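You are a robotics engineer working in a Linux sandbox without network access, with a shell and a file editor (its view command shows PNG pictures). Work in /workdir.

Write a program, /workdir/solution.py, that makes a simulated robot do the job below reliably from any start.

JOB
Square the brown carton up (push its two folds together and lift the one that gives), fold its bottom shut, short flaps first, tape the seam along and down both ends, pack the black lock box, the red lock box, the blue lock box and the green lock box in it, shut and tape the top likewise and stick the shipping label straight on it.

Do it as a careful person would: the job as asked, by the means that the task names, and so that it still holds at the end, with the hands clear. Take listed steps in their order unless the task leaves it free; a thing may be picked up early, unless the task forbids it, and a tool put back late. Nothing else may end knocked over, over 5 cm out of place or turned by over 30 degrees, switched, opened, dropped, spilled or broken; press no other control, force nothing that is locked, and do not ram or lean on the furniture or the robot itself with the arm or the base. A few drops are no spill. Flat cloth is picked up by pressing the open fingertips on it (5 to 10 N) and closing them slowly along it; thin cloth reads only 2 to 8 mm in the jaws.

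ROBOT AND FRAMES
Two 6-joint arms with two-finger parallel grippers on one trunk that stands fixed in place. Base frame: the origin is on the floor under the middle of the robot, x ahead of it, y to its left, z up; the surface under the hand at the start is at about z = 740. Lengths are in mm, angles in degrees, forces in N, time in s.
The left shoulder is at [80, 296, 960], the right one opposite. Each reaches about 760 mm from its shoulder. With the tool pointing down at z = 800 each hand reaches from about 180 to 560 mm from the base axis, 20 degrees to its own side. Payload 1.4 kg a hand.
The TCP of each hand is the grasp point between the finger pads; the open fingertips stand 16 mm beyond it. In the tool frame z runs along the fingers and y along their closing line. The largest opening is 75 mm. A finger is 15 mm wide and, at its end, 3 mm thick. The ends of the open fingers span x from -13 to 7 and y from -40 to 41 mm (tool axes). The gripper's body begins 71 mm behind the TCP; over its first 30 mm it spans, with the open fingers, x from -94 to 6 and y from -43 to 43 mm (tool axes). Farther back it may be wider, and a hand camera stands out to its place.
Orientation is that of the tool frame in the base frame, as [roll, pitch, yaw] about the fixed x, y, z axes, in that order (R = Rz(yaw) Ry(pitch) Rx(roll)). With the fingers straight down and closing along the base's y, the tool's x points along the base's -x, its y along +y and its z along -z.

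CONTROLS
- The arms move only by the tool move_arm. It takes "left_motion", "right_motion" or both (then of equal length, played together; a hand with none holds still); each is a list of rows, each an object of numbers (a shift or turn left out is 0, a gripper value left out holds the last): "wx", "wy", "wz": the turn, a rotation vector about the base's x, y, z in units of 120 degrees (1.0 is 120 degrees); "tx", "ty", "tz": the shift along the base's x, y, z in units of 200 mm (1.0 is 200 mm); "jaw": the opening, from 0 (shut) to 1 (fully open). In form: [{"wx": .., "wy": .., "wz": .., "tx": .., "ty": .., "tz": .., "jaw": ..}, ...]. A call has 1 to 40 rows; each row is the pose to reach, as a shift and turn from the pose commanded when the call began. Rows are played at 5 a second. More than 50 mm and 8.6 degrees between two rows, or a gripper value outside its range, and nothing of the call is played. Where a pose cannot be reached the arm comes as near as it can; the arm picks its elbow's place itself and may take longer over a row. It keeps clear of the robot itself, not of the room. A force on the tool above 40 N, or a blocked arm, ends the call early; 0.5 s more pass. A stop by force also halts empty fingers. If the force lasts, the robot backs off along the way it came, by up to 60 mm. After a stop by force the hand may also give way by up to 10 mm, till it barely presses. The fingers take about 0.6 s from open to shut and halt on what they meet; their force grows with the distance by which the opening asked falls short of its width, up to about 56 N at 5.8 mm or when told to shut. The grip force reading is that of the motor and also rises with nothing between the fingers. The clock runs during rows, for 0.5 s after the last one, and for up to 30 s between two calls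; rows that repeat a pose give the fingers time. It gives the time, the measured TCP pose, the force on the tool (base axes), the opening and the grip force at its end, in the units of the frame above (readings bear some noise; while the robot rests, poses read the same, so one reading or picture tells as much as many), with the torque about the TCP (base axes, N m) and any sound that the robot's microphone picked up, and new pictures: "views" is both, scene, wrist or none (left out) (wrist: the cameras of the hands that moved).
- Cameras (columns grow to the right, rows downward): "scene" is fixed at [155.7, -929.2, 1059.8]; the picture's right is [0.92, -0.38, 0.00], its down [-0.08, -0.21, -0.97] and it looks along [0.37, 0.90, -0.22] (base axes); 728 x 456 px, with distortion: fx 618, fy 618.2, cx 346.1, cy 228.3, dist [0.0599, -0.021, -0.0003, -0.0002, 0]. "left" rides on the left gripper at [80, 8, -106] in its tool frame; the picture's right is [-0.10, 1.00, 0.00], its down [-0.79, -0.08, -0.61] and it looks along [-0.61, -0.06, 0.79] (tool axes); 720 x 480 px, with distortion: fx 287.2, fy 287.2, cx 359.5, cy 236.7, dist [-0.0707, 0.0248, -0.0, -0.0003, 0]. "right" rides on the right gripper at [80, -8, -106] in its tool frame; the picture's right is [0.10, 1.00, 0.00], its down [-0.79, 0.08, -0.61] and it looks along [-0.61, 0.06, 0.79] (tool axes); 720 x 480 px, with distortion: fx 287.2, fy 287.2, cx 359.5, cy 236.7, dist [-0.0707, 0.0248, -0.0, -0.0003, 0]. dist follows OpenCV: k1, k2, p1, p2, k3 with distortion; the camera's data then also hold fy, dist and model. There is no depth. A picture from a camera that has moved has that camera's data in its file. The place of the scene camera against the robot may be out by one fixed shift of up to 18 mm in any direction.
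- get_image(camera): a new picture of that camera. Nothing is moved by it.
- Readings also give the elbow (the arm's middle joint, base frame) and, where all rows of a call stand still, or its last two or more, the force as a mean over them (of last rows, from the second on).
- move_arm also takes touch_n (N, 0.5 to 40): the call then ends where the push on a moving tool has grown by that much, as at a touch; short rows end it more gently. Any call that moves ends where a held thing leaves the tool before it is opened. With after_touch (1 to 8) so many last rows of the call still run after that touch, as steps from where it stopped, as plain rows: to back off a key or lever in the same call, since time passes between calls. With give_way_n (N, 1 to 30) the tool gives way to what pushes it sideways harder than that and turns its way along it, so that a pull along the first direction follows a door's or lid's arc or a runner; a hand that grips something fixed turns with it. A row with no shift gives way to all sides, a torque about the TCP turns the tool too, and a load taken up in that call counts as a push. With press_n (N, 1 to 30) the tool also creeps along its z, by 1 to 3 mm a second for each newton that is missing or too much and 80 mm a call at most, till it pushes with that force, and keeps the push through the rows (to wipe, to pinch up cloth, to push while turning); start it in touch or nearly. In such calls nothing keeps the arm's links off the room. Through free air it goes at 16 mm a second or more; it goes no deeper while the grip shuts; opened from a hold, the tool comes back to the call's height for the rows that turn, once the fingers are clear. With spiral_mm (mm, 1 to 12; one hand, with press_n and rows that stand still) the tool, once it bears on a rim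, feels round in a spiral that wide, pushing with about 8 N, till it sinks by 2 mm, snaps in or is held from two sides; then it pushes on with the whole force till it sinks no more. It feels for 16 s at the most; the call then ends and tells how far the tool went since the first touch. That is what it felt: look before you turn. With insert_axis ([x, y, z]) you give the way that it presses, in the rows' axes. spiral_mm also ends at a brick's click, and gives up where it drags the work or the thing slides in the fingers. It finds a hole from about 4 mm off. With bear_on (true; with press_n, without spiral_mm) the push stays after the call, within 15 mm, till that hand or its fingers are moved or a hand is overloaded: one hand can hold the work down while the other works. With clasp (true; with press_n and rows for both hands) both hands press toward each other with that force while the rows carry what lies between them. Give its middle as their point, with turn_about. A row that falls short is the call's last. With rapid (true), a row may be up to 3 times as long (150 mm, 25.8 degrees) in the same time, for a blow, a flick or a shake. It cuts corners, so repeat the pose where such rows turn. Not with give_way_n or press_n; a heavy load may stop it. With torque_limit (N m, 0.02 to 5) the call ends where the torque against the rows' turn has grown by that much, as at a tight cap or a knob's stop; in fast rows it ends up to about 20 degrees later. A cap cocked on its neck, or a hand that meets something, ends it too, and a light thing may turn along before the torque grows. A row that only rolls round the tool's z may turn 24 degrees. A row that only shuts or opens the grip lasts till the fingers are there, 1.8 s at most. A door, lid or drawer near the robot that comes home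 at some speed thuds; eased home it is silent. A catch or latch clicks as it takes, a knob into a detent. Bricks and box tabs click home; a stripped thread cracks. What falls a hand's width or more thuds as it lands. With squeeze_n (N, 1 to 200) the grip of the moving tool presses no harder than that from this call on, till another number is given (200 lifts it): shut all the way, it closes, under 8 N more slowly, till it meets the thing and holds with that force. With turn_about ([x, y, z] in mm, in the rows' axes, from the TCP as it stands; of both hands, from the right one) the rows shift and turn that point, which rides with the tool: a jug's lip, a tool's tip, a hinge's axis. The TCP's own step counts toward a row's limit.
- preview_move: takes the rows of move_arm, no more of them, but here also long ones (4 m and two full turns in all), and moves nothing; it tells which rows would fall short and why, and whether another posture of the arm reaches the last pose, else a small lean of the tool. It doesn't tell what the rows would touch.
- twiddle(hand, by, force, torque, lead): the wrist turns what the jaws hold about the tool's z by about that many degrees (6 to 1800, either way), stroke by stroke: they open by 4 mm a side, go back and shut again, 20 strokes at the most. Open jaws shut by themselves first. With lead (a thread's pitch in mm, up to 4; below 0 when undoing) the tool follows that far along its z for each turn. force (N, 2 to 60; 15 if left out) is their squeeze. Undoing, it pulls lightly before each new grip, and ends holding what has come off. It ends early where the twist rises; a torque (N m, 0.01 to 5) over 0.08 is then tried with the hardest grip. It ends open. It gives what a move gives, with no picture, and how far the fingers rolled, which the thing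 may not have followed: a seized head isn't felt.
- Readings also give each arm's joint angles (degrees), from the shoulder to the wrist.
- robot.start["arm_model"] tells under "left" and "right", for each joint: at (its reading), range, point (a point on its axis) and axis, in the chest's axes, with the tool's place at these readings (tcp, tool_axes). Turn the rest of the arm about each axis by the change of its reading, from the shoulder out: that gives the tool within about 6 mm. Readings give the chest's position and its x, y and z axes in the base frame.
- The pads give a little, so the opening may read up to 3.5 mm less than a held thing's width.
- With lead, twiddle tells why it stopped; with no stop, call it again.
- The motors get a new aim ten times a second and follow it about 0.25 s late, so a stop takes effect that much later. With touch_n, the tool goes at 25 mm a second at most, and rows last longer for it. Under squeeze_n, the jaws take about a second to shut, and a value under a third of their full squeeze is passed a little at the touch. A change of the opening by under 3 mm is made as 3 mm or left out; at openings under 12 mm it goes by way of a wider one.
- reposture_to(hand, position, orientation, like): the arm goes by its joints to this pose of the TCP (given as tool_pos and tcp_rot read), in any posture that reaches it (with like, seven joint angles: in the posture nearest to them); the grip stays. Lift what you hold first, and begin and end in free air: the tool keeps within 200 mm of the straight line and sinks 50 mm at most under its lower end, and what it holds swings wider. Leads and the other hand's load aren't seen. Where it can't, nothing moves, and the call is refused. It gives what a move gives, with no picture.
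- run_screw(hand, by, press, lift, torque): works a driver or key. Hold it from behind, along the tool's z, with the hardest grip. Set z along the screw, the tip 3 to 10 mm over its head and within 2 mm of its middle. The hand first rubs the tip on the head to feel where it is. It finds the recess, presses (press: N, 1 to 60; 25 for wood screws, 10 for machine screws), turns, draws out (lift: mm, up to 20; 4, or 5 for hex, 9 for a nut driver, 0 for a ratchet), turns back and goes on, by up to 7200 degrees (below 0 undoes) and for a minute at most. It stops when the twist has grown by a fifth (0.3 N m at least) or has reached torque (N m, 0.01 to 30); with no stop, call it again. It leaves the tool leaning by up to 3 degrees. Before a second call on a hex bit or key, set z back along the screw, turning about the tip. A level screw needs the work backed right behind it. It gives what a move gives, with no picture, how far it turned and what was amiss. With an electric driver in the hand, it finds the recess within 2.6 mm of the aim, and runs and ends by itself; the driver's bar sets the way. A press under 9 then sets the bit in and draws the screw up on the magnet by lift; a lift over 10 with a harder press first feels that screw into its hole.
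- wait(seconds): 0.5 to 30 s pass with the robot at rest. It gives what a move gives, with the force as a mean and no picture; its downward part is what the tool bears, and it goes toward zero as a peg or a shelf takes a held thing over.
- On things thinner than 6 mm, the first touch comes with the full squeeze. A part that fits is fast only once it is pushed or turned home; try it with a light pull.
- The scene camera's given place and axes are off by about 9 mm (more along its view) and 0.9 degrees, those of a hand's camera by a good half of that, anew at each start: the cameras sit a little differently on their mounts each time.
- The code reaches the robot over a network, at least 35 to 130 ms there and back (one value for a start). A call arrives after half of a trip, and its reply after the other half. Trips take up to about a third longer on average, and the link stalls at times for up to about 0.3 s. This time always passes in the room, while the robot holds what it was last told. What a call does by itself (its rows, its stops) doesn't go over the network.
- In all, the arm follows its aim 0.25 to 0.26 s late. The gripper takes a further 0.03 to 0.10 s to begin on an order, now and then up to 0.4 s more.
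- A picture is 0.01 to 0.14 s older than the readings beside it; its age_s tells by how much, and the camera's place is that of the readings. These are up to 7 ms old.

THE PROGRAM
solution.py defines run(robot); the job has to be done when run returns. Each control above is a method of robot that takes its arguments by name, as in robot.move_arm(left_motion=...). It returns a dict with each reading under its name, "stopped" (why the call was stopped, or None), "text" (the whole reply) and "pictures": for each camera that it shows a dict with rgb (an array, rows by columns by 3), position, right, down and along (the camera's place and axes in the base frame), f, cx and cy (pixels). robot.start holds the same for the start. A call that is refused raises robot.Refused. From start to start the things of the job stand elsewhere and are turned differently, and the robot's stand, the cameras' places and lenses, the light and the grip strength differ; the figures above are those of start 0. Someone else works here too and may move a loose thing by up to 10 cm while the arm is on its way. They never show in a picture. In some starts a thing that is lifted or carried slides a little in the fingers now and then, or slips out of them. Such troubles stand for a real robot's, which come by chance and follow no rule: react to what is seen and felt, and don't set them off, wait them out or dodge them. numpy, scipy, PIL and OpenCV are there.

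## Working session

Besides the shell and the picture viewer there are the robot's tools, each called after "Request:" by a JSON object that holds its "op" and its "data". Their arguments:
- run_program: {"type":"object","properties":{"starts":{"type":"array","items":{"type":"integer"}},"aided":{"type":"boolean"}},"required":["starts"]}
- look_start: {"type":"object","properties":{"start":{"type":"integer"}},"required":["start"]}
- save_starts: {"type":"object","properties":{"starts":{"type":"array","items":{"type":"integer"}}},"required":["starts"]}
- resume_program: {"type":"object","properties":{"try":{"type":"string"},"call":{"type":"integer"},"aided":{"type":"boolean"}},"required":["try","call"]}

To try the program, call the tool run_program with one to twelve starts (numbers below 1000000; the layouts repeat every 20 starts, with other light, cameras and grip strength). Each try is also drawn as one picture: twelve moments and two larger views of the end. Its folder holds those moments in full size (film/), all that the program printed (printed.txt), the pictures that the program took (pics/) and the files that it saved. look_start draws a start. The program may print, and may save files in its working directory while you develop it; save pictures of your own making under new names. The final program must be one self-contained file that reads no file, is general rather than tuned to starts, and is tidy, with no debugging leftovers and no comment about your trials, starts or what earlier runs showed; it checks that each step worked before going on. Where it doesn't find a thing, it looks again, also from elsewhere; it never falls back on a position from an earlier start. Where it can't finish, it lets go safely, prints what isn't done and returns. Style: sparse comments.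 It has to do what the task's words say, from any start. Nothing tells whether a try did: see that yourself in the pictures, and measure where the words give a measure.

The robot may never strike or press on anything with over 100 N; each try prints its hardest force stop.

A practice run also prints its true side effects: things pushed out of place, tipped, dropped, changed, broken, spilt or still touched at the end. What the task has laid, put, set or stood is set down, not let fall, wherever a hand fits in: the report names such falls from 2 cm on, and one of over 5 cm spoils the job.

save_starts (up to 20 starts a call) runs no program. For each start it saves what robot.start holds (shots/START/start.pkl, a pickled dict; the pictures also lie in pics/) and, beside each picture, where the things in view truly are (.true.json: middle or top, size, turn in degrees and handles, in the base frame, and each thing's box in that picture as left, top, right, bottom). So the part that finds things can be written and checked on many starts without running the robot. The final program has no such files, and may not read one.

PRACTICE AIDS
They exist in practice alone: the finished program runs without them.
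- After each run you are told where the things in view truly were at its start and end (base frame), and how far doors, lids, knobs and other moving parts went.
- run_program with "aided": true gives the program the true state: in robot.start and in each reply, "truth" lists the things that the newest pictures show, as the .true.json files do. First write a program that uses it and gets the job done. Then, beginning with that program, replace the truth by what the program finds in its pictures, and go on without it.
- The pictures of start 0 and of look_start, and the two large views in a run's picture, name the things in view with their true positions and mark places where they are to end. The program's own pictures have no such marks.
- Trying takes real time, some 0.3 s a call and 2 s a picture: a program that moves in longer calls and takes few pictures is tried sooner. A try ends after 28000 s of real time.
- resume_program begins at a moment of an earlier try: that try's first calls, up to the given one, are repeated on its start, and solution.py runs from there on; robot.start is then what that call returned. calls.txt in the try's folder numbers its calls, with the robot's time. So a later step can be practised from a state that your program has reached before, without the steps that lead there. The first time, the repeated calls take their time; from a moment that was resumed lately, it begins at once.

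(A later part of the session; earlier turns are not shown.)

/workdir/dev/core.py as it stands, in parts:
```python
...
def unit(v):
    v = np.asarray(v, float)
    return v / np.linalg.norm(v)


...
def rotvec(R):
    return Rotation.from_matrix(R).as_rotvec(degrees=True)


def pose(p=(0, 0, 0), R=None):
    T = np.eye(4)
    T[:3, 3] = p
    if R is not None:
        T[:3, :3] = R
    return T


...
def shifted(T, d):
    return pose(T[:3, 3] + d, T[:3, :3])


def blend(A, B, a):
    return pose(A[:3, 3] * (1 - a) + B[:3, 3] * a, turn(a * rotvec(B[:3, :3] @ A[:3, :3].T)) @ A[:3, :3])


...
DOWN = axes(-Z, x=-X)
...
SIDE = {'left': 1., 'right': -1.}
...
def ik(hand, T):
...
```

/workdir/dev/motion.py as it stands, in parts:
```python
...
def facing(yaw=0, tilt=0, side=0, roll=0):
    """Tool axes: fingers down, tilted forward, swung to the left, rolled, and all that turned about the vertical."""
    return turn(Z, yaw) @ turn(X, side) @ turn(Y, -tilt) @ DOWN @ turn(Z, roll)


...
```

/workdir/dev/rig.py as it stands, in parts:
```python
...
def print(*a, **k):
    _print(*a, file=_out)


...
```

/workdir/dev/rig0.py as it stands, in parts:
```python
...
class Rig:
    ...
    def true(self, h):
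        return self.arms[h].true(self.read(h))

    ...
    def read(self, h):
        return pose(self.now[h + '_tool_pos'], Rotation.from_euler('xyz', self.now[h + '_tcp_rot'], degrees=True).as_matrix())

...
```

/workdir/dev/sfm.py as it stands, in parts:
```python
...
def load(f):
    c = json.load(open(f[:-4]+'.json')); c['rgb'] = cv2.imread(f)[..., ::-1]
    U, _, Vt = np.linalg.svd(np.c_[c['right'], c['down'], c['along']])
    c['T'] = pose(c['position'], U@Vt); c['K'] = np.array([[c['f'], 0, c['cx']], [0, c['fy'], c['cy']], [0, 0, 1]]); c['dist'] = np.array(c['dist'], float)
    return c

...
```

```bash
cd /workdir; cat dev/vision.py dev/motion.py dev/rig.py
```

```text
TABLE = 740.


def finger_hulls(width):
    out = []
    for s in (1, -1):
        y = s * width / 2
        out.append(np.array([[x, y + s * t, z] for x, t, z in (
            (5, 0, 17), (-8, 0, 17), (5, 3, 17), (-8, 3, 17), (8, 0, -66), (8, 29, -66), (-60, 0, -60), (-60, 29, -60))]))
    return out


class View:
    """One picture with its camera's pose in the base frame."""

    def __init__(self, pic, hand=None, read=None, width=75.):
        U, _, Vt = np.linalg.svd(np.c_[pic['right'], pic['down'], pic['along']])
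        self.told = pose(pic['position'], U @ Vt)
        self.T = self.told
        self.rgb = np.ascontiguousarray(pic['rgb'][..., :3])
        self.f = np.array([pic['f'], pic.get('fy', pic['f'])])
        self.c = np.array([pic['cx'], pic['cy']])
        self.dist = np.array(pic.get('dist', [0] * 5), float)
        self.hand, self.read = hand, read
        self.free = np.full(self.rgb.shape[:2], 255, np.uint8)
        if hand:
            self.hide(read, finger_hulls(width), 7)
            self.free[355:] = 0

    def hide(self, T, hulls, margin=0):
        for pts in hulls:
            P = apply(T, pts)
            a = np.linspace(0, 1, 9)[:, None, None, None]
            u = self.project((P[:, None] * a + P[None] * (1 - a)).reshape(-1, 3))
            u = u[u[:, 0] > -5e3]
            if len(u) > 2:
                hull = cv2.convexHull(u.astype(np.int32))
                cv2.fillConvexPoly(self.free, hull, 0)
                if margin:
                    cv2.polylines(self.free, [hull], True, 0, 2 * margin)

    def project(self, P):
        Q = (np.asarray(P, float) - self.T[:3, 3]) @ self.T[:3, :3]
        x = Q[..., :2] / np.maximum(Q[..., 2:], 1)
        r2 = (x * x).sum(-1, keepdims=True)
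        k = self.dist
        u = x * (1 + r2 * (k[0] + r2 * k[1])) * self.f + self.c
        u[(r2[..., 0] > (5 if self.hand else 1.3)) | (Q[..., 2] < 10)] = -1e4
        return u

    def rays(self, u):
        K = np.array([[self.f[0], 0, self.c[0]], [0, self.f[1], self.c[1]], [0, 0, 1]])
        x = cv2.undistortPointsIter(np.asarray(u, float).reshape(-1, 1, 2), K, self.dist, None, None, (3, 30, 1e-6))[:, 0]
        return np.c_[x, np.ones(len(x))] @ self.T[:3, :3].T

    def on_level(self, u, z):
        d = self.rays(u)
        return self.T[:3, 3] + d * (z - self.T[2, 3]) / np.minimum(d[:, 2:], -1e-3)

    def sample(self, P, image=None):
        u = self.project(P).astype(np.float32)
        shape = u.shape[:-1]
        u = u.reshape(-1, shape[-1], 2)
        val = cv2.remap(self.rgb if image is None else image, u, None, cv2.INTER_LINEAR)
        return val.reshape(shape + val.shape[2:]), cv2.remap(self.free, u, None, cv2.INTER_NEAREST).reshape(shape) > 0


def level_grid(z, step, lo=(50, -700), hi=(950, 560)):
    x, y = np.meshgrid(np.arange(lo[0], hi[0], step), np.arange(hi[1], lo[1], -step))
    return np.dstack([x, y, np.full(x.shape, z)]).astype(float)


def features(view, grid, sift):
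    grey, seen = view.sample(grid, cv2.cvtColor(view.rgb, cv2.COLOR_RGB2GRAY))
    grey = (255 * (grey / 255.) ** .7).astype(np.uint8)
    keys, desc = sift.detectAndCompute(grey, cv2.erode(seen.astype(np.uint8), np.ones((11, 11))))
    if len(keys) < 10:
        return None
    pt = np.array([k.pt for k in keys]) - .25
    P = grid[0, 0] + pt[:, :1] * (grid[0, 1] - grid[0, 0]) + pt[:, 1:] * (grid[1, 0] - grid[0, 0])
    Q = apply(inv(view.T), P)
    return P, Q[:, :2] / Q[:, 2:], desc


def feature_tracks(views):
    grid, sift, matcher = level_grid(765, 1.), cv2.SIFT_create(1200, contrastThreshold=.015), cv2.BFMatcher()
    found = [features(v, grid, sift) for v in views]
    group = {}
    for i, a in enumerate(found):
        for j, b in enumerate(found[:i]):
            if a is None or b is None:
                continue
            pairs = np.array([(m.queryIdx, m.trainIdx) for m, n in matcher.knnMatch(a[2], b[2], 2)
                              if m.distance < .72 * n.distance], int).reshape(-1, 2)
            pairs = pairs[np.linalg.norm(a[0][pairs[:, 0]] - b[0][pairs[:, 1]], axis=1) < 160]
            if len(pairs) < 12:
                continue
            good = cv2.findEssentialMat(a[1][pairs[:, 0]], b[1][pairs[:, 1]], np.eye(3), cv2.RANSAC, .999, .003)[1]
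            if good is None or good.sum() < 10:
                continue
            for m, n in pairs[good.ravel() > 0]:
                both = group.get((i, m), {(i, m)}) | group.get((j, n), {(j, n)})
                if len({k for k, _ in both}) == len(both):
                    group.update({k: both for k in both})
    tracks = [sorted(t) for k, t in group.items() if k == min(t) and len(t) >= 3]
    cam = np.array([i for t in tracks for i, _ in t], int)
    point = np.array([n for n, t in enumerate(tracks) for _ in t], int)
    seen = np.array([found[i][1][k] for t in tracks for i, k in t])
    return cam, point, seen, np.array([np.mean([found[i][0][k] for i, k in t], 0) for t in tracks])


def known_levels(P, usable):
    """Heights of the points that lie on the box tops or the label, NaN for the others."""
    levels = np.array([TABLE + 36, TABLE + 75.3])
    slopes = np.radians(np.arange(-2.4, 2.5, .2))
    best = (-1, None)
    for a in slopes:
        for b in slopes:
            z = P[:, 2] - a * (P[:, 0] - 450) - b * (P[:, 1] - 100)
            off = np.abs(z[None, :, None] - np.arange(-20, 20, .7)[:, None, None] - levels)
            score = (np.exp(-off.min(2) ** 2 / 3) * usable).sum(1)
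            if score.max() > best[0]:
                best = (score.max(), off[score.argmax()])
    return np.where(usable & (best[1].min(1) < 2.5), levels[best[1].argmin(1)], np.nan)


def calibrate(views, arms):
    """Bundle adjustment of the hand pictures, with the cameras tied to the arm models."""
    cam, point, seen, P = feature_tracks(views)
    if len(P) < 60:
        return None
    n, m, k = len(views), len(P), len(ArmModel.MEAN)
    slack = np.zeros((n, 6))
    spread = np.r_[ArmModel.SPREAD, ArmModel.SPREAD, np.tile([.12] * 3 + [.6] * 3, n)]
    level = np.full(m, np.nan)
    M, G, drift = np.c_[np.zeros((6 * n, 2 * k)), np.eye(6 * n)], np.zeros((n, 3, 2 * k + 6 * n)), np.zeros((n, 3))
    share = np.array([[v.hand == h for v in views] for h in HANDS], float)
    share /= share.sum(1, keepdims=True)
    for it in range(40):
        for i, v in enumerate(views):
            arm = arms[v.hand]
            T, tip = arm.camera(v.read, v.told), arm.true(v.read)[:3, 3]
            drift[i] = tip - v.read[:3, 3]
            for j in range(k if it % 10 == 0 else 0):
                arm.par[j] += .01
                B, column = arm.camera(v.read, v.told), HANDS.index(v.hand) * k + j
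                G[i, :, column] = 100 * (arm.true(v.read)[:3, 3] - tip)
                arm.par[j] -= .01
                M[6 * i:6 * i + 6, column] = 100 * np.r_[rotvec(B[:3, :3] @ T[:3, :3].T), B[:3, 3] - T[:3, 3]]
            v.T = pose(T[:3, 3] + slack[i, 3:], turn(slack[i, :3]) @ T[:3, :3])
        T = np.array([v.T for v in views])[cam]
        D = P[point] - T[:, :3, 3]
        Q = np.einsum('nij,ni->nj', T[:, :3, :3], D)
        Q[:, 2] = np.maximum(Q[:, 2], 30)
        r = 287 * (Q[:, :2] / Q[:, 2:] - seen)
        w = 6 / (1 + (r * r).sum(1) / max(.5, 25 * .8 ** it) ** 2)
        Jq = np.zeros((len(r), 2, 3))
        Jq[:, 0, 0] = Jq[:, 1, 1] = 287 / Q[:, 2]
        Jq[:, :, 2] = -287 * Q[:, :2] / Q[:, 2:] ** 2
        Jp = Jq @ T[:, :3, :3].transpose(0, 2, 1)
        Jc = np.concatenate([np.radians(np.cross(Jp, D[:, None])), -Jp], 2)
        Wc, Wp = (w[:, None, None] * J.transpose(0, 2, 1) for J in (Jc, Jp))
        U, V, W = np.zeros((n, 6, n, 6)), np.tile(np.eye(3) * 1e-4, (m, 1, 1)), np.zeros((n, 6, m, 3))
        gc, gp = np.zeros((n, 6)), np.zeros((m, 3))
        np.add.at(U, (cam, slice(None), cam), Wc @ Jc)
        np.add.at(V, point, Wp @ Jp)
        W[cam, :, point] = Wc @ Jp
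        np.add.at(gc, cam, (Wc @ r[..., None])[..., 0])
        np.add.at(gp, point, (Wp @ r[..., None])[..., 0])
        sound = np.bincount(point, np.linalg.norm(r, axis=1) < 1.2, m) >= 3
        if it == 26:
            level = known_levels(P, sound)
        dz = np.nan_to_num(P[:, 2] - level)
        wz = np.isfinite(level) / (1 + dz ** 2 / max(1, 15 * .6 ** (it - 26)) ** 2)
        V[:, 2, 2] += wz
        gp[:, 2] += wz * dz
        V, W = np.linalg.inv(V), W.reshape(6 * n, m, 3)
        WV = np.einsum('apj,pjk->apk', W, V).reshape(6 * n, -1)
        W = W.reshape(6 * n, -1)
        H = M.T @ (U.reshape(6 * n, -1) - WV @ W.T) @ M + np.diag(spread ** -2)
        mean = np.einsum('hn,nij->hij', share, G).reshape(6, -1) / 5
        H += mean.T @ mean
        off = np.concatenate([arms[h].par - ArmModel.MEAN for h in HANDS] + [slack.ravel()])
        step = -np.linalg.solve(H, M.T @ (gc.ravel() - WV @ gp.ravel()) + off / spread ** 2 + mean.T @ (share @ drift).ravel() / 5)
        P = P - np.einsum('pjk,pk->pj', V, gp + (W.T @ M @ step).reshape(m, 3))
        for i, h in enumerate(HANDS):
            arms[h].par += step[i * k:i * k + k]
        slack += step[2 * k:].reshape(n, 6)
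    good = np.linalg.norm(r, axis=1) < 1.2
    return {'points': P[sound], 'levelled': np.isfinite(level).sum(), 'per view': np.bincount(cam, good, n), 'fit': good.mean(),
            'doubt': np.sqrt(np.diag(np.linalg.inv(H)))[:2 * k].reshape(2, k), 'slack': slack}


STIFFNESS = np.array([80., 80, 80, 10, 10, 10])
STICTION = np.array([.25, .7, .6, .65, .6, .45])
TIP = np.array([-1.5, 0, 16.5])


class Failed(Exception):
    pass


def facing(yaw=0, tilt=0, side=0, roll=0):
    """Tool axes: fingers down, tilted forward, swung to the left, rolled, and all that turned about the vertical."""
    return turn(Z, yaw) @ turn(X, side) @ turn(Y, -tilt) @ DOWN @ turn(Z, roll)


def tip_at(p, R, point=TIP):
    return pose(np.asarray(p, float) - R @ point, R)


class Arm(ArmModel):
    """An arm's wanted joints, with the leads that make up for joint friction and for the force to be exerted."""

    def __init__(self, hand, read):
        super().__init__(hand)
        self.read = self.aim = read
        self.q = ik(hand, read)[0]
        self.lead, self.push, self.point = np.zeros(6), np.zeros(3), TIP
        self.width = 75.

    @property
    def now(self):
        return self.true(self.read)

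    @property
    def goal(self):
        return self.true(fk(self.hand, self.q))

    @property
    def tip(self):
        return apply(self.now, TIP)

    def lever(self, q, point):
        frames = chain(self.hand, q)
        A, O = joint_axes(self.hand, frames)
        return np.cross(A, apply(frames[6], point) - O) / 1000

    def borne(self, q):
        return weight_torques(self.hand, q) - weight_torques(self.hand, q, self.load)

    def step(self, q, push):
        self.lead = np.clip(self.lead + 2 * (q - self.q), -np.maximum(.8 * STICTION, -self.lead), np.maximum(.8 * STICTION, self.lead))
        self.q, self.push = q, push
        torque = self.lever(q, self.point) @ push + self.borne(q)
        return fk(self.hand, np.clip(q + self.lead + np.degrees(torque / STIFFNESS), LOW, HIGH))

    def exerted(self):
        """The force on the surroundings, from how far the joints trail their aim."""
        q = ik(self.hand, self.read)[0]
        torque = STIFFNESS * np.radians(ik(self.hand, self.aim)[0] - q - self.lead) - self.borne(q)
        w = 1 / (STIFFNESS * np.radians(STICTION))
        return np.linalg.lstsq(self.lever(q, self.point) * w[:, None], torque * w, rcond=None)[0]

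    def rest(self):
        self.aim, self.q = self.read, ik(self.hand, self.read)[0]
        self.lead, self.push = np.zeros(6), np.zeros(3)

    def line(self, goals, speed, spin):
        out, A = [], self.goal
        for B in goals:
            d, a = apart(A, B)
            n = int(np.ceil(5 * max(d / speed, a / spin, 1e-3)))
            out += [blend(A, B, (i + 1) / n) for i in range(n)]
            A = B
        if min(self.room(T) for T in out) < 0:
            raise Failed(f'the {self.hand} hand cannot reach {min(out, key=self.room)[:3, 3].round()}')
        return [self.joints(T) for T in out]

    def swing(self, goals, speed, spin):
        out, a = [], self.q
        for B in goals:
            if self.room(B) < 0:
                raise Failed(f'the {self.hand} hand cannot reach {B[:3, 3].round()}')
            b = self.joints(B)
            P = [fk(self.hand, a + (b - a) * s) for s in np.linspace(0, 1, 11)]
            n = int(np.ceil(50 * max(np.max([apart(*p) for p in zip(P, P[1:])], 0) / [speed, spin]) + 1e-3))
            out += [a + (b - a) * (i + 1) / n for i in range(n)]
            a = b
        return out


class Body:
    """Both arms, moved in the true base frame."""

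    def __init__(self, robot):
        self.robot, self.reply = robot, robot.start
        self.arms = {h: Arm(h, self.reading(h)) for h in HANDS}
        self.left, self.right = self.arms['left'], self.arms['right']

    def reading(self, h):
        return pose(self.reply[h + '_tool_pos'], Rotation.from_euler('xyz', self.reply[h + '_tcp_rot'], degrees=True).as_matrix())

    def take(self, reply):
        self.reply = reply
        for h, arm in self.arms.items():
            arm.read, arm.width = self.reading(h), reply[h + '_gripper_width']

    def view(self, h):
        arm = self.arms[h]
        view = View(self.reply['pictures'][h], h, arm.read, arm.width)
        view.T = arm.camera(view.read, view.told)
        return view

    def play(self, paths, jaw=None, push=None, hold=0, views=None, **options):
        n = max(len(p) for p in paths.values())
        aims = {}
        for h, path in paths.items():
            arm = self.arms[h]
            before, after = arm.push, np.asarray((push or {}).get(h, arm.push), float)
            aims[h] = [arm.step(path[min(i, len(path) - 1)], before + (after - before) * min(1, (i + 1) / n)) for i in range(n + hold)]
        rows, last = [], {h: self.arms[h].aim for h in paths}
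        for i in range(n + hold):
            parts = int(max(max(np.array(apart(last[h], aims[h][i])) / [49, 8.4]) for h in paths)) + 1
            rows += [{h: blend(last[h], aims[h][i], (k + 1) / parts) for h in paths} for k in range(parts)]
            last = rows[-1]
        for k in range(0, len(rows), 40):
            args = dict(options, views=views) if views and k + 40 >= len(rows) else dict(options)
            for h in paths:
                arm, args[h + '_motion'] = self.arms[h], []
                A = arm.aim
                for row in rows[k:k + 40]:
                    arm.aim = T = row[h]
                    v = np.r_[rotvec(T[:3, :3] @ A[:3, :3].T) / 120, (T[:3, 3] - A[:3, 3]) / 200]
                    args[h + '_motion'].append(dict(zip(('wx', 'wy', 'wz', 'tx', 'ty', 'tz'), map(float, v))))
                    if h in (jaw or {}):
                        args[h + '_motion'][-1]['jaw'] = float(np.clip(jaw[h] / 75, 0, 1))
            self.take(self.robot.move_arm(**args))
            short = self.reply['stopped'] or any('out of reach' in key for key in self.reply)
            if short or 'press_n' in options:
                for h in paths:
                    self.arms[h].rest()
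            if short:
                return False
        return True

    def go(self, left=None, right=None, speed=200., spin=40., joints=False, **options):
        goals = {h: g if isinstance(g, list) else [g] for h, g in zip(HANDS, (left, right)) if g is not None}
        return self.play({h: (Arm.swing if joints else Arm.line)(self.arms[h], g, speed, spin) for h, g in goals.items()}, **options)

    def stay(self, *hands, **options):
        return self.play({h: [self.arms[h].q] for h in hands}, **options)

    def settle(self, *hands, within=.8, tries=3, **options):
        """In free air: leads the joints on until the tool is where it is wanted."""
        for attempt in range(tries):
            off = [h for h in hands if np.linalg.norm(apply(self.arms[h].now, self.arms[h].point)
                                                      - apply(self.arms[h].goal, self.arms[h].point)) > within]
            if not off:
                break
            for h in off:
                arm = self.arms[h]
                e = arm.q - ik(h, arm.read)[0]
                back = (e * arm.lead < 0) & (np.abs(e) > .012 * STIFFNESS ** -.5 * 9)
                arm.lead = np.where(back, .7 * STICTION * np.sign(e), np.clip(arm.lead + e * (e * arm.lead >= 0), -3 * STICTION, 3 * STICTION))
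            self.stay(*off, hold=1)
        if options:
            self.stay(*hands, **options)


import pickle, time, copy, threading, os
np.set_printoptions(precision=1, suppress=True, linewidth=200)
_out = open('out.txt', 'a', buffering=1)
_print = print
LIMIT = [400]


def _watch():
    while time.process_time() < LIMIT[0]:
        time.sleep(5)
    _print('watchdog', flush=True)
    os._exit(3)


threading.Thread(target=_watch, daemon=True).start()


def print(*a, **k):
    _print(*a, file=_out)


class Dev:
    """Logging and resuming."""
    quiet = False

    def resume(self, src=None, cal=None):
        self.log, self.shots = [], {}
        if src and os.path.exists(f'/workdir/runs/{src}/log2.pkl'):
            self.log = [l for l in pickle.load(open(f'/workdir/runs/{src}/log2.pkl', 'rb')) if l['reply']['time'] <= self.reply['time'] + .01]
            for h in HANDS:
                self.arms[h].__dict__.update(copy.deepcopy(self.log[-1]['arms'][h]))
            self.__dict__.update(copy.deepcopy(self.log[-1].get('memo', {})))
            self.count = self.log[-1]['n']
        elif src:
            old = [l for l in pickle.load(open(f'/workdir/runs/{src}/log.pkl', 'rb')) if l[2]['time'] <= self.reply['time'] + .01]
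            self.count = old[-1][0]
            for h in HANDS:
                arm = self.arms[h]
                arm.aim = old[-1][1][h]
                arm.lead = ik(h, arm.aim)[0] - arm.q
        else:
            self.count = 0
        if cal:
            for h, p in pickle.load(open(f'/workdir/dev/{cal}.pkl', 'rb')).items():
                self.arms[h].par = p
        Body.take(self, self.reply)
        self.t0 = time.time()
        print('resumed', self.count, self.reply['time'])
        return self

    def take(self, reply):
        before = {h: self.arms[h].read for h in HANDS}
        Body.take(self, reply)
        self.count += 1
        extra = [k + ': ' + str(v) for k, v in reply.items() if v and not any(s in k for s in (
            'tool_pos', 'tcp_rot', 'force', 'torque', 'width', 'joint', 'elbow', 'chest', 'text', 'time', 'truth', 'pictures'))]
        s = f"#{self.count} t={reply['time']} ({time.time() - self.t0:.0f})"
        for h, a in self.arms.items():
            if apart(before[h], a.read)[0] > .25 or np.any(a.push):
                p = apply(a.now, a.point)
                s += f" | {h[0]} {p} err {p - apply(a.goal, a.point)} F {a.exerted()} w {a.width}"
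        if not self.quiet or extra:
            print(s, *extra)
        memo = {k: v for k, v in self.__dict__.items() if k in getattr(self, 'MEMO', ())}
        self.log.append({'n': self.count, 'arms': {h: copy.deepcopy(a.__dict__) for h, a in self.arms.items()}, 'memo': copy.deepcopy(memo),
                         'reply': {k: v for k, v in reply.items() if k not in ('pictures', 'text')}})
        for h in reply.get('pictures') or {}:
            if h in HANDS:
                self.shots[self.count, h] = {k: v for k, v in self.view(h).__dict__.items() if k not in ('rgb', 'free')} | {'width': self.arms[h].width}
                cv2.imwrite(f'c{self.count:03d}_{h}.png', reply['pictures'][h]['rgb'][..., 2::-1])
            else:
                cv2.imwrite(f'c{self.count:03d}_{h}.png', reply['pictures'][h]['rgb'][..., 2::-1])

    def save(self):
        pickle.dump(self.log, open('log2.pkl', 'wb'))
        pickle.dump(self.shots, open('shots.pkl', 'wb'))

    def truth(self):
        return {t['name'].replace('brown carton ', ''): t for t in self.reply.get('truth', [])}

    def state(self):
        T = self.truth()
        c = T.get('brown carton')
        print('    ', c and (c['centre'], c['yaw'], c['tilt']), *[''.join(w[0] for w in k.split()[:2]) + '=' + str(t['now']) for k, t in sorted(T.items()) if 'now' in t])


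def looking(hand, eye, at, up=None):
    """Tool pose that puts the camera at eye, looking at a point, with the picture's top toward up."""
    s = SIDE[hand]
    mount = pose([80, 8 * s, -106], axes([-.61, -.06 * s, .79], x=[-.1 * s, 1, 0]))
    d = unit(np.subtract(at, eye))
    up = np.array([60, 300 * s, 0]) - np.multiply(eye, [1, 1, 0]) - 300 * Z if up is None else np.asarray(up, float)
    return pose(eye, axes(d, y=-up)) @ inv(mount)


class Rig(Dev, Body):
    pass


def run(robot):
    g = Rig(robot).resume(*SRC)
    try:
        main(g)
    except Failed as e:
        print('FAILED', e)
    finally:
        g.save()
```

View /workdir/start0/pics/000_scene.png

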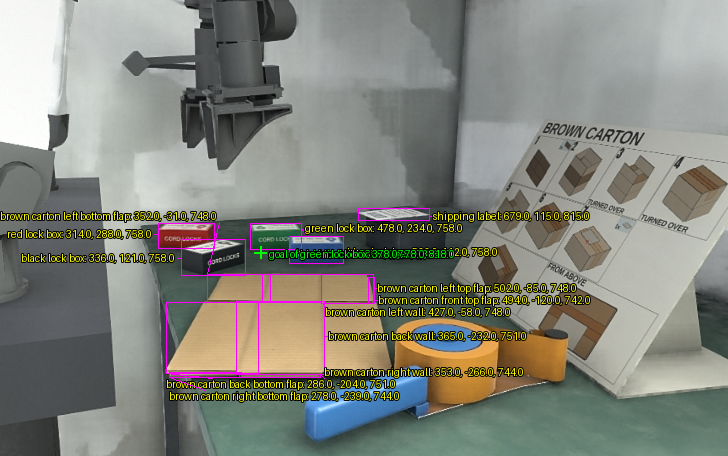

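```bash
cd /workdir; cat dev/e4.py dev/e5.py dev/last.sh dev/dry.py dev/lib.py; ls runs; python3 -c "
import json;d=json.load(open('shots/1/pics/000_scene.true.json'));print(json.dumps(d)[:5000])" || ls shots/1 shots/1/pics
```

```text
SRC = ('004_start1', 'cal1')


def main(g):
    g.quiet = True
    eye = max((looking('left', (360, 130, 1010), (380, -170, 1000), [np.cos(a), 0, np.sin(a)]) for a in np.radians(range(0, 360, 10))), key=g.left.room)
    for yaw, tilt, roll, jaw in ((0, 0, 0, 75), (0, 0, 90, 75), (0, 0, -90, 0), (0, 0, 45, 0)):
        g.go(left=eye, right=pose([400, -170, 900], facing(yaw, tilt, 0, roll)), jaw={'left': 75, 'right': jaw}, joints=True, hold=2, views='both')
    g.quiet = False
    C = pose([470, -23, 740], turn(Z, 8))   # x: toward the top flaps, y: toward fold A
    P = lambda *p: apply(C, p)
    RL, RR = facing(8, 30, -10, 90), facing(8, 10, 3)
    L = lambda *p: tip_at(P(*p), RL)
    R = lambda *p: tip_at(P(*p), RR)
    g.go(left=L(-135, 20, 60), right=R(-15, -270, 70), jaw={'left': 0, 'right': 0}, joints=True)
    g.go(left=L(-135, 20, 6), right=R(-15, -270, 3), speed=80)
    g.go(left=L(-116, 20, 6), speed=25)
    g.go(left=L(-114, 20, 3), push={'left': -12 * Z}, speed=5); g.state()
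    d = unit(P(-117, 20, 0) - P(-15, -260, 0))
    g.go(right=R(-15, -264, 3), speed=25, push={'right': 4 * d}); g.state()
    for a in (6, 12, 20, 30, 45, 30, 10):
        c, s = np.cos(np.radians(a)), np.sin(np.radians(a))
        g.go(right=R(-15, -264 + 150 * (1 - c), 150 * s - 2), speed=30, hold=2, views='both' if a in (45,) else None); g.state()


SRC = ('014_start1', None)


def main(g):
    g.quiet = True
    C = pose([473, -19, 740], turn(Z, 9))
    P = lambda *p: apply(C, p)
    def R(a):
        c, s = np.cos(np.radians(a)), np.sin(np.radians(a))
        return tip_at(P(-45.5 - 48 * c - 6 * s, -70, 153.5 - 48 * s + 6 * c), facing(8, 10 + max(a, 0) * .35, 12))
    g.go(right=[shifted(g.right.goal, [0, 0, 70]), shifted(R(-10), [0, 0, 15])], speed=120)
    at = -10
    for top, hold, low in ((75, 1, -5), (75, 25, 0), (75, 50, 5), (75, 100, 10), (75, 200, 20)):
        g.go(right=[R(a) for a in np.linspace(at, top, 7)[1:]], speed=80, hold=hold); print(top, hold / 5, g.right.exerted()); g.state()
        g.go(right=[R(a) for a in np.linspace(top, low, 7)[1:]], speed=80, hold=1); print(g.right.exerted()); g.state()
        at = low
    g.stay('right', hold=39, views='both'); g.state()
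#!/bin/bash
# last.sh cols scale cam [crop]: montage of the last run's pictures and its log
cd /workdir; R=$(ls -dt runs/*/ | head -1); echo $R; cat $R/out.txt | cut -c1-250; tail -n 8 $R/printed.txt | cut -c1-300
F=$(ls $R/c[0-9]*${3:-}.png 2>/dev/null | sed "s/\$/${4:-}/"); [ -n "$F" ] && python3 dev/mont.py v/m.png ${1:-3} ${2:-0.66} $F; true
# dry run of an experiment against a perfect robot: prints reach failures
import os, sys
os.makedirs('/tmp/dry', exist_ok=True); os.chdir('/tmp/dry')
open('out.txt','w').close()
exec(open('/workdir/solution.py').read())
class Fake:
    Refused = Exception
    def __init__(s):
        src = SRC[0]; n = int(sys.argv[1])
        if os.path.exists(f'/workdir/runs/{src}/log2.pkl'):
            l = [l for l in pickle.load(open(f'/workdir/runs/{src}/log2.pkl','rb')) if l['n']==n][0]; s.start = dict(l['reply']); s.aim = {h: l['arms'][h]['aim'] for h in HANDS}
        else:
            l = [l for l in pickle.load(open(f'/workdir/runs/{src}/log.pkl','rb')) if l[0]==n][0]; s.start = dict(l[2]); s.aim = dict(l[1])
        s.r = dict(s.start)
    def move_arm(s, **a):
        r = dict(s.r); r.pop('pictures', None)
        for h in HANDS:
            if h+'_motion' in a:
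                row = a[h+'_motion'][-1]; A = s.aim[h]
                s.aim[h] = pose(A[:3,3]+200*np.array([row['tx'],row['ty'],row['tz']]), turn(120*np.array([row['wx'],row['wy'],row['wz']]))@A[:3,:3])
                T = fk(h, G[0].arms[h].q)
                r[h+'_tool_pos'] = list(T[:3,3]); r[h+'_tcp_rot'] = list(Rotation.from_matrix(T[:3,:3]).as_euler('xyz', degrees=True))
                n = len(a[h+'_motion'])
        r['time'] = round(r['time']+n*.2+.6,1); r['stopped']=None
        s.r = r
        return r
G=[None]
g = G[0] = Rig(Fake()).resume(*SRC)
try: main(g)
except Failed as e: print('FAILED', e)
except Exception as e:
    import traceback; print(traceback.format_exc()[-600:])
L=open('out.txt').read().splitlines()
_print('\n'.join(l[:170] for l in (L if len(sys.argv)>2 else [l for l in L if not l.startswith(('#','     '))][-25:]+L[-2:])), flush=True)
os._exit(0)
import pickle, json, glob, sys, os
exec(open('/workdir/dev/core.py').read()); exec(open('/workdir/dev/vision.py').read())
np.set_printoptions(precision=1, suppress=True, linewidth=200)
def arms_of(par):
    A={h:ArmModel(h) for h in HANDS}
    for h in HANDS: A[h].par=par[h]
    return A
def load_views(f, arms=None):
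    out=[]
    for d in pickle.load(open(f,'rb')):
        v=View.__new__(View); v.__dict__.update(d)
        if arms and v.hand: v.T=arms[v.hand].camera(v.read,v.told)
        out.append(v)
    return out
def truth0(s):
    T={}
    for c in ['scene','left','right']:
        for t in json.load(open(f'/workdir/shots/{s%20}/pics/000_{c}.true.json'))['things']: T[t['name']]=t
    return T
def mosaic(views,z,step=1.,lo=(50,-700),hi=(950,560)):
    G=level_grid(z,step,lo,hi); S=[v.sample(G) for v in views]
    I=np.array([np.where(m[...,None],a,np.nan) for a,m in S],np.float32)
    import warnings; warnings.simplefilter('ignore')
    return np.nan_to_num(np.nanmedian(I,0)).astype(np.uint8), G
exec(open('/workdir/dev/motion.py').read())
def shots(run):
    out={}
    for (n,h),d in pickle.load(open(f'/workdir/runs/{run}/shots.pkl','rb')).items():
        f=f'/workdir/runs/{run}/c{n:03d}_{h}.png'
        if not os.path.exists(f): continue
        v=View.__new__(View); v.__dict__.update(d)
        v.rgb=np.ascontiguousarray(cv2.imread(f)[...,::-1]); v.free=np.full(v.rgb.shape[:2],255,np.uint8)
        v.hide(v.read,finger_hulls(d['width']),7); v.free[355:]=0
        out[n,h[0]]=v
    return out
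def logs(run):
    return {l['n']:l for l in pickle.load(open(f'/workdir/runs/{run}/log2.pkl','rb'))}
def plane(v,T,xr,yr,step=.25,tick=10,label=''):
    x,y=np.meshgrid(np.arange(xr[0],xr[1],step),np.arange(yr[1],yr[0],-step))
    im=v.sample(apply(T,np.dstack([x,y,0*x])))[0][...,::-1].copy()
    o=im.copy()
    for a in range(int(np.ceil(xr[0]/tick))*tick,xr[1],tick):
        u=int((a-xr[0])/step); cv2.line(o,(u,0),(u,o.shape[0]),(255,255,0),1)
    for a in range(int(np.ceil(yr[0]/tick))*tick,yr[1],tick):
        u=int((yr[1]-a)/step); cv2.line(o,(0,u),(o.shape[1],u),(255,255,0),1)
    im=cv2.addWeighted(im,.8,o,.2,0)
    for a in range(int(np.ceil(xr[0]/tick/2))*tick*2,xr[1],tick*2): cv2.putText(im,str(a),(int((a-xr[0])/step)+1,10),0,.35,(0,255,255),1)
    for a in range(int(np.ceil(yr[0]/tick/2))*tick*2,yr[1],tick*2): cv2.putText(im,str(a),(0,int((yr[1]-a)/step)-1),0,.35,(0,255,255),1)
    cv2.putText(im,label,(30,im.shape[0]-6),0,.5,(0,255,255),1)
    return im
def sheet(ims,cols,out='/workdir/v/m.png'):
    H=max(i.shape[0] for i in ims); W=max(i.shape[1] for i in ims)
    M=np.zeros(((len(ims)+cols-1)//cols*H,cols*W,3),np.uint8)
    for k,i in enumerate(ims):
        r,c=divmod(k,cols); M[r*H:r*H+i.shape[0],c*W:c*W+i.shape[1]]=i
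    cv2.imwrite(out,M)
002_start0
003_start1
004_start0
004_start1
004_start11
005_start1
006_start1
007_start1
008_start1
009_start1
010_start1
011_start1
012_start1
013_start1
014_start1
015_start1
{"time_s": 0.0, "things": [{"name": "brown carton", "centre": [470.0, -23.0, 742.0], "size": [220.0, 91.0, 4.0], "yaw": -82.0, "tilt": 0, "foot_top_z": [740.0, 743.0]}, {"name": "black lock box", "centre": [268.0, 166.0, 758.0], "size": [95.0, 56.0, 36.0], "yaw": -104.0, "tilt": 0, "foot_top_z": [740.0, 776.0], "box": [198, 256, 233, 283]}, {"name": "brown carton inside", "top": [430.0, -29.0, 818.0], "size": [208.0, 138.0], "yaw": -82.0}, {"name": "red lock box", "centre": [314.0, 290.0, 758.0], "size": [95.0, 56.0, 36.0], "yaw": 99.0, "tilt": 0, "foot_top_z": [740.0, 776.0], "box": [219, 244, 250, 268]}, {"name": "blue lock box", "centre": [472.0, 174.0, 758.0], "size": [95.0, 56.0, 36.0], "yaw": 136.0, "tilt": 0, "foot_top_z": [740.0, 776.0], "box": [283, 251, 330, 276]}, {"name": "green lock box", "centre": [455.0, 325.0, 758.0], "size": [95.0, 56.0, 36.0], "yaw": 154.0, "tilt": 0, "foot_top_z": [740.0, 776.0], "box": [269, 240, 311, 259]}, {"name": "shipping label", "centre": [630.0, 228.0, 815.0], "size": [76.0, 114.0, 0.0], "yaw": -102.0, "tilt": 0, "foot_top_z": [814.0, 816.0], "box": [344, 229, 391, 236]}, {"name": "brown carton left bottom flap", "centre": [385.0, 0.0, 748.0], "handles": [[359.0, -28.0, 749.0]], "moves": "turns", "axis": [0.15, -0.99, 0.03], "pivot": [423.0, 6.0, 748.0], "now": 0.0, "shut_open": [90.0, 0.0], "box": [251, 280, 307, 302]}, {"name": "brown carton front bottom flap", "centre": [387.0, -35.0, 742.0], "handles": [[352.0, -4.0, 742.0]], "moves": "turns", "axis": [-0.15, 0.99, 0.0], "pivot": [424.0, -30.0, 742.0], "now": 0.0, "shut_open":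 [90.0, 0.0], "box": [249, 285, 280, 318]}, {"name": "brown carton left wall", "centre": [465.0, 12.0, 748.0], "moves": "turns", "axis": [-0.99, -0.15, 0.0], "pivot": [475.0, -62.0, 749.0], "now": 2.0, "shut_open": [90.0, 0.0], "box": [287, 277, 348, 297]}, {"name": "brown carton back bottom flap", "centre": [409.0, -183.0, 751.0], "handles": [[384.0, -223.0, 751.0]], "moves": "turns", "axis": [0.15, -0.99, 0.0], "pivot": [446.0, -178.0, 751.0], "now": 0.0, "shut_open": [90.0, 0.0], "box": [268, 298, 323, 337]}, {"name": "brown carton back wall", "centre": [492.0, -171.0, 751.0], "moves": "turns", "axis": [-0.99, -0.15, 0.0], "pivot": [508.0, -280.0, 749.0], "now": 178.0, "shut_open": [90.0, 0.0], "box": [306, 293, 399, 327]}, {"name": "brown carton left top flap", "centre": [544.0, 23.0, 748.0], "handles": [[573.0, 28.0, 748.0]], "moves": "turns", "axis": [-0.15, 0.99, -0.03], "pivot": [506.0, 18.0, 748.0], "now": 0.0, "shut_open": [90.0, 0.0], "box": [324, 274, 382, 293]}, {"name": "brown carton front top flap", "centre": [553.0, -11.0, 742.0], "handles": [[582.0, -6.0, 742.0]], "moves": "turns", "axis": [0.15, -0.99, 0.0], "pivot": [515.0, -16.0, 742.0], "now": 0.0, "shut_open": [90.0, 0.0]}, {"name": "brown carton back top flap", "centre": [574.0, -159.0, 751.0], "handles": [[604.0, -155.0, 751.0]], "moves": "turns", "axis": [-0.15, 0.99, 0.0], "pivot": [537.0, -165.0, 751.0], "now": 0.0, "shut_open": [90.0, 0.0], "box": [351, 289, 439, 327]}, {"name": "blue tape gun", "centre": [391.0, -359.0, 769.0], "size": [307.0, 125.0, 58.0], "yaw": 5.0, "tilt": 0, "foot_top_z": [740.0, 798.0], "handles": [[299.0, -386.0, 769.0]], "box": [204, 312, 425, 376]}]}
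```

```bash
cd /workdir; cat > dev/e6.py <<'EOF'


SRC = (None, None)


def rows_to(A, Ts):
    return [dict(zip(('wx', 'wy', 'wz', 'tx', 'ty', 'tz'), map(float, np.r_[rotvec(T[:3, :3] @ A[:3, :3].T) / 120, (T[:3, 3] - A[:3, 3]) / 200]))) for T in Ts]


def main(g):
    L = pose([400, 0, 850], facing(0, 20, -10, 90))
    Rs = [pose([400, y, 850], facing(0, 20, 10, 0)) for y in np.linspace(-300, -20, 29)]
    t = time.time()
    r = g.robot.preview_move(left_motion=rows_to(g.left.aim, [L] * len(Rs)), right_motion=rows_to(g.right.aim, Rs))
    print(time.time() - t)
    print({k: v for k, v in r.items()})
EOF
dev/build.sh e6.py; cat dev/build.sh
```

```text
#!/bin/bash
cd /workdir/dev; cat core.py vision.py motion.py rig.py "$@" > ../solution.py; python3 -m py_compile ../solution.py
```

Request:
{"op": "run_program", "data": {"starts": [1]}}

```text
start 1: the program ran to its end; ended at 0 s after 1 calls; force stops 0; side effects: none; picture: runs/016_start1/film.png
truly, at the start (base frame, mm): brown carton middle [470.0, -23.0, 742.0], turned -82.0 degrees; black lock box middle [268.0, 166.0, 758.0], turned -104.0 degrees; brown carton inside top [430.0, -29.0, 818.0], turned -82.0 degrees; red lock box middle [314.0, 290.0, 758.0], turned 99.0 degrees; blue lock box middle [472.0, 174.0, 758.0], turned 136.0 degrees; green lock box middle [455.0, 325.0, 758.0], turned 154.0 degrees; shipping label middle [630.0, 228.0, 815.0], turned -102.0 degrees; brown carton left bottom flap middle [385.0, 0.0, 748.0], turned to 0.0 degrees (shut 90.0, open 0.0); brown carton front bottom flap middle [387.0, -35.0, 742.0], turned to 0.0 degrees (shut 90.0, open 0.0); brown carton left wall middle [465.0, 12.0, 748.0], turned to 2.0 degrees (shut 90.0, open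 0.0); brown carton back bottom flap middle [409.0, -183.0, 751.0], turned to 0.0 degrees (shut 90.0, open 0.0); brown carton back wall middle [492.0, -171.0, 751.0], turned to 178.0 degrees (shut 90.0, open 0.0); brown carton left top flap middle [544.0, 23.0, 748.0], turned to 0.0 degrees (shut 90.0, open 0.0); brown carton front top flap middle [553.0, -11.0, 742.0], turned to 0.0 degrees (shut 90.0, open 0.0); brown carton back top flap middle [574.0, -159.0, 751.0], turned to 0.0 degrees (shut 90.0, open 0.0); blue tape gun middle [391.0, -359.0, 769.0], turned 5.0 degrees
truly, at the end (base frame, mm): brown carton middle [470.0, -23.0, 742.0], turned -82.0 degrees; black lock box middle [268.0, 166.0, 758.0], turned -104.0 degrees; brown carton inside top [430.0, -29.0, 818.0], turned -82.0 degrees; red lock box middle [314.0, 290.0, 758.0], turned 99.0 degrees; blue lock box middle [472.0, 174.0, 758.0], turned 136.0 degrees; green lock box middle [455.0, 325.0, 758.0], turned 154.0 degrees; shipping label middle [630.0, 228.0, 815.0], turned -102.0 degrees; brown carton left bottom flap middle [385.0, 0.0, 748.0], turned to 0.0 degrees (shut 90.0, open 0.0); brown carton front bottom flap middle [387.0, -35.0, 742.0], turned to 0.0 degrees (shut 90.0, open 0.0); brown carton left wall middle [465.0, 12.0, 748.0], turned to 2.0 degrees (shut 90.0, open 0.0); brown carton back bottom flap middle [409.0, -183.0, 751.0], turned to 0.0 degrees (shut 90.0, open 0.0); brown carton back wall middle [492.0, -171.0, 751.0], turned to 178.0 degrees (shut 90.0, open 0.0); brown carton left top flap middle [544.0, 23.0, 748.0], turned to 0.0 degrees (shut 90.0, open 0.0); brown carton front top flap middle [553.0, -11.0, 742.0], turned to 0.0 degrees (shut 90.0, open 0.0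); brown carton back top flap middle [574.0, -159.0, 751.0], turned to 0.0 degrees (shut 90.0, open 0.0); blue tape gun middle [391.0, -359.0, 769.0], turned 5.0 degrees
truly, parts that move: brown carton left bottom flap turns from 90 (shut) to 0 (open) degrees: 0 at the start, 0 to 0 on the way, 0 at the end; brown carton front bottom flap turns from 90 (shut) to 0 (open) degrees: 0 at the start, 0 to 0 on the way, 0 at the end; brown carton left wall turns from 90 (shut) to 0 (open) degrees: 2 at the start, 2 to 2 on the way, 2 at the end; brown carton back bottom flap turns from 90 (shut) to 0 (open) degrees: 0 at the start, 0 to 0 on the way, 0 at the end; brown carton back wall turns from 90 (shut) to 0 (open) degrees: 178 at the start, 178 to 178 on the way, 178 at the end; brown carton left top flap turns from 90 (shut) to 0 (open) degrees: 0 at the start, 0 to 0 on the way, 0 at the end; brown carton front top flap turns from 90 (shut) to 0 (open) degrees: 0 at the start, 0 to 0 on the way, 0 at the end; brown carton back top flap turns from 90 (shut) to 0 (open) degrees: 0 at the start, 0 to 0 on the way, 0 at the end
```

```bash
cd /workdir; cat runs/016_start1/out.txt | cut -c1-3500
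```

```text
resumed 0 0.0
0.36809730529785156
{'stopped': None, 'text': 'right hand would fall short: row 21, 22, 23, 24, 25, 26, 27, 28, 29 (row 21: the arm would meet the other arm; short by 4.0 mm and 0.0 degrees; another posture of the arm reaches the last pose)', 'right hand would fall short': 'row 21, 22, 23, 24, 25, 26, 27, 28, 29 (row 21: the arm would meet the other arm; short by 4.0 mm and 0.0 degrees; another posture of the arm reaches the last pose)', 'pictures': {}}
```

```bash
cd /workdir; cat > dev/e6.py <<'EOF'


SRC = (None, None)


def rows_to(A, Ts):
    return [dict(zip(('wx', 'wy', 'wz', 'tx', 'ty', 'tz'), map(float, np.r_[rotvec(T[:3, :3] @ A[:3, :3].T) / 120, (T[:3, 3] - A[:3, 3]) / 200]))) for T in Ts]


def main(g):
    rng = np.random.default_rng(1)
    out = []
    def rand(h, p):
        s = SIDE[h]
        return pose(p, facing(-s * rng.uniform(-10, 70), rng.uniform(-10, 90), rng.uniform(-40, 40), rng.uniform(-115, 115)))
    for k in range(60000):
        p = rng.uniform([280, -200, 780], [560, 120, 1050])
        L, R = rand('left', p), rand('right', p + rng.normal(0, 50, 3))
        d = unit(rng.normal(0, .5, 3) - Y)
        if ik('left', L)[1] < 5 or ik('right', R)[1] < 5:
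            continue
        Rs = [shifted(R, d * s) for s in np.linspace(260, 0, 27)]
        if min(ik('right', T)[1] for T in Rs[::4]) < 5:
            continue
        R0 = pose([316, -300, 1000], DOWN)
        try:
            r = g.robot.preview_move(left_motion=rows_to(g.left.aim, [g.left.aim] + [L] * (1 + len(Rs))), right_motion=rows_to(g.right.aim, [R0, R0] + Rs))
        except Exception as e:
            print(e)
            continue
        out.append((L, Rs, r['text']))
        if len(out) >= 900:
            break
    pickle.dump(out, open('prev.pkl', 'wb'))
    for o in out[:12]:
        print(o[2][-150:])
EOF
dev/build.sh e6.py
```

```text
(no output)
```

Request:
{"op": "run_program", "data": {"starts": [1], "aided": true}}

```text
start 1: the program ran to its end; ended at 74 s after 900 calls; force stops 0; side effects: none; picture: runs/017_start1/film.png
truly, at the start (base frame, mm): brown carton middle [470.0, -23.0, 742.0], turned -82.0 degrees; black lock box middle [268.0, 166.0, 758.0], turned -104.0 degrees; brown carton inside top [430.0, -29.0, 818.0], turned -82.0 degrees; red lock box middle [314.0, 290.0, 758.0], turned 99.0 degrees; blue lock box middle [472.0, 174.0, 758.0], turned 136.0 degrees; green lock box middle [455.0, 325.0, 758.0], turned 154.0 degrees; shipping label middle [630.0, 228.0, 815.0], turned -102.0 degrees; brown carton left bottom flap middle [385.0, 0.0, 748.0], turned to 0.0 degrees (shut 90.0, open 0.0); brown carton front bottom flap middle [387.0, -35.0, 742.0], turned to 0.0 degrees (shut 90.0, open 0.0); brown carton left wall middle [465.0, 12.0, 748.0], turned to 2.0 degrees (shut 90.0, open 0.0); brown carton back bottom flap middle [409.0, -183.0, 751.0], turned to 0.0 degrees (shut 90.0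, open 0.0); brown carton back wall middle [492.0, -171.0, 751.0], turned to 178.0 degrees (shut 90.0, open 0.0); brown carton left top flap middle [544.0, 23.0, 748.0], turned to 0.0 degrees (shut 90.0, open 0.0); brown carton front top flap middle [553.0, -11.0, 742.0], turned to 0.0 degrees (shut 90.0, open 0.0); brown carton back top flap middle [574.0, -159.0, 751.0], turned to 0.0 degrees (shut 90.0, open 0.0); blue tape gun middle [391.0, -359.0, 769.0], turned 5.0 degrees
truly, at the end (base frame, mm): brown carton middle [470.0, -23.0, 742.0], turned -82.0 degrees; black lock box middle [268.0, 166.0, 758.0], turned -104.0 degrees; brown carton inside top [430.0, -29.0, 818.0], turned -82.0 degrees; red lock box middle [314.0, 290.0, 758.0], turned 99.0 degrees; blue lock box middle [472.0, 174.0, 758.0], turned 136.0 degrees; green lock box middle [455.0, 325.0, 758.0], turned 154.0 degrees; shipping label middle [630.0, 228.0, 815.0], turned -102.0 degrees; brown carton left bottom flap middle [385.0, 0.0, 748.0], turned to 0.0 degrees (shut 90.0, open 0.0); brown carton front bottom flap middle [387.0, -35.0, 742.0], turned to 0.0 degrees (shut 90.0, open 0.0); brown carton left wall middle [465.0, 12.0, 748.0], turned to 2.0 degrees (shut 90.0, open 0.0); brown carton back bottom flap middle [409.0, -183.0, 751.0], turned to 0.0 degrees (shut 90.0, open 0.0); brown carton back wall middle [492.0, -171.0, 751.0], turned to 178.0 degrees (shut 90.0, open 0.0); brown carton left top flap middle [544.0, 23.0, 748.0], turned to 0.0 degrees (shut 90.0, open 0.0); brown carton front top flap middle [553.0, -11.0, 742.0], turned to 0.0 degrees (shut 90.0, open 0.0); brown carton back top flap middle [574.0, -159.0, 751.0], turned to 0.0 degrees (shut 90.0, open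 0.0); blue tape gun middle [391.0, -359.0, 769.0], turned 5.0 degrees
truly, parts that move: brown carton left bottom flap turns from 90 (shut) to 0 (open) degrees: 0 at the start, 0 to 0 on the way, 0 at the end; brown carton front bottom flap turns from 90 (shut) to 0 (open) degrees: 0 at the start, 0 to 0 on the way, 0 at the end; brown carton left wall turns from 90 (shut) to 0 (open) degrees: 2 at the start, 2 to 2 on the way, 2 at the end; brown carton back bottom flap turns from 90 (shut) to 0 (open) degrees: 0 at the start, 0 to 0 on the way, 0 at the end; brown carton back wall turns from 90 (shut) to 0 (open) degrees: 178 at the start, 178 to 178 on the way, 178 at the end; brown carton left top flap turns from 90 (shut) to 0 (open) degrees: 0 at the start, 0 to 0 on the way, 0 at the end; brown carton front top flap turns from 90 (shut) to 0 (open) degrees: 0 at the start, 0 to 0 on the way, 0 at the end; brown carton back top flap turns from 90 (shut) to 0 (open) degrees: 0 at the start, 0 to 0 on the way, 0 at the end
```

```bash
cd /workdir; cat runs/017_start1/out.txt | cut -c1-200; cat > dev/pv.py <<'EOF'
exec(open('/workdir/dev/lib.py').read())
import re, collections
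D=pickle.load(open('/workdir/runs/017_start1/prev.pkl','rb'))
c=collections.Counter(); B=[]
for L,Rs,t in D:
    m=re.search(r'right hand would fall short: row[^(]*\(row (\d+): ([^;]*); short by ([\d.]+) mm and ([\d.]+)',t)
    c[('left' in t.split('right hand')[0], m and m[2], m and int(m[1])>3)]+=1
    if m and 'other arm' in m[2] and int(m[1])>3 and 'left hand' not in t:
        i=int(m[1])-3; s=float(m[3])
        B.append((L, blend(Rs[i],Rs[i-1],s/10), s, float(m[4])))
for k,v in c.items(): print(k,v)
print(len(B), np.percentile([b[2] for b in B],[0,10,50,90,100]), np.percentile([b[3] for b in B],[50,90,100]))
pickle.dump(B,open('/workdir/dev/bound.pkl','wb'))
EOF
python3 dev/pv.py
```

```text
resumed 0 0.0
ll short: row 27, 28, 29 (row 27: the arm would meet the other arm; short by 9.0 mm and 0.0 degrees; another posture of the arm reaches the last pose)
every row is in reach
every row is in reach
d fall short: row 28, 29 (row 28: the arm would meet the other arm; short by 4.0 mm and 0.0 degrees; another posture of the arm reaches the last pose)
 25, 26, 27, 28, 29 (row 3: the arm would meet the robot's body; short by 109.0 mm and 16.0 degrees; another posture of the arm reaches the last pose)
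, 24, 25, 26, 27, 28, 29 (row 20: the arm would meet the other arm; short by 9.0 mm and 0.0 degrees; another posture of the arm reaches the last pose)
4, 25, 26, 27, 28, 29 (row 3: the arm would meet the robot's body; short by 43.0 mm and 8.0 degrees; another posture of the arm reaches the last pose)
 24, 25, 26, 27, 28, 29 (row 18: the arm would meet the other arm; short by 11.0 mm and 0.0 degrees; another posture of the arm reaches the last pose)
 24, 25, 26, 27, 28, 29 (row 11: the arm would meet the other arm; short by 10.0 mm and 0.0 degrees; another posture of the arm reaches the last pose)
every row is in reach
every row is in reach
every row is in reach
(False, 'the arm would meet the other arm', True) 414
(False, None, None) 360
(False, "the arm would meet the robot's body", False) 48
(True, 'the arm would meet the other arm', True) 7
(False, 'the arm would meet the other arm', False) 38
(False, "the arm would meet the robot's body", True) 14
(True, "the arm would meet the robot's body", False) 4
(True, "the arm would meet the robot's body", True) 3
(True, None, None) 12
414 [ 3.  4.  8. 12. 14.] [0. 0. 0.]
```

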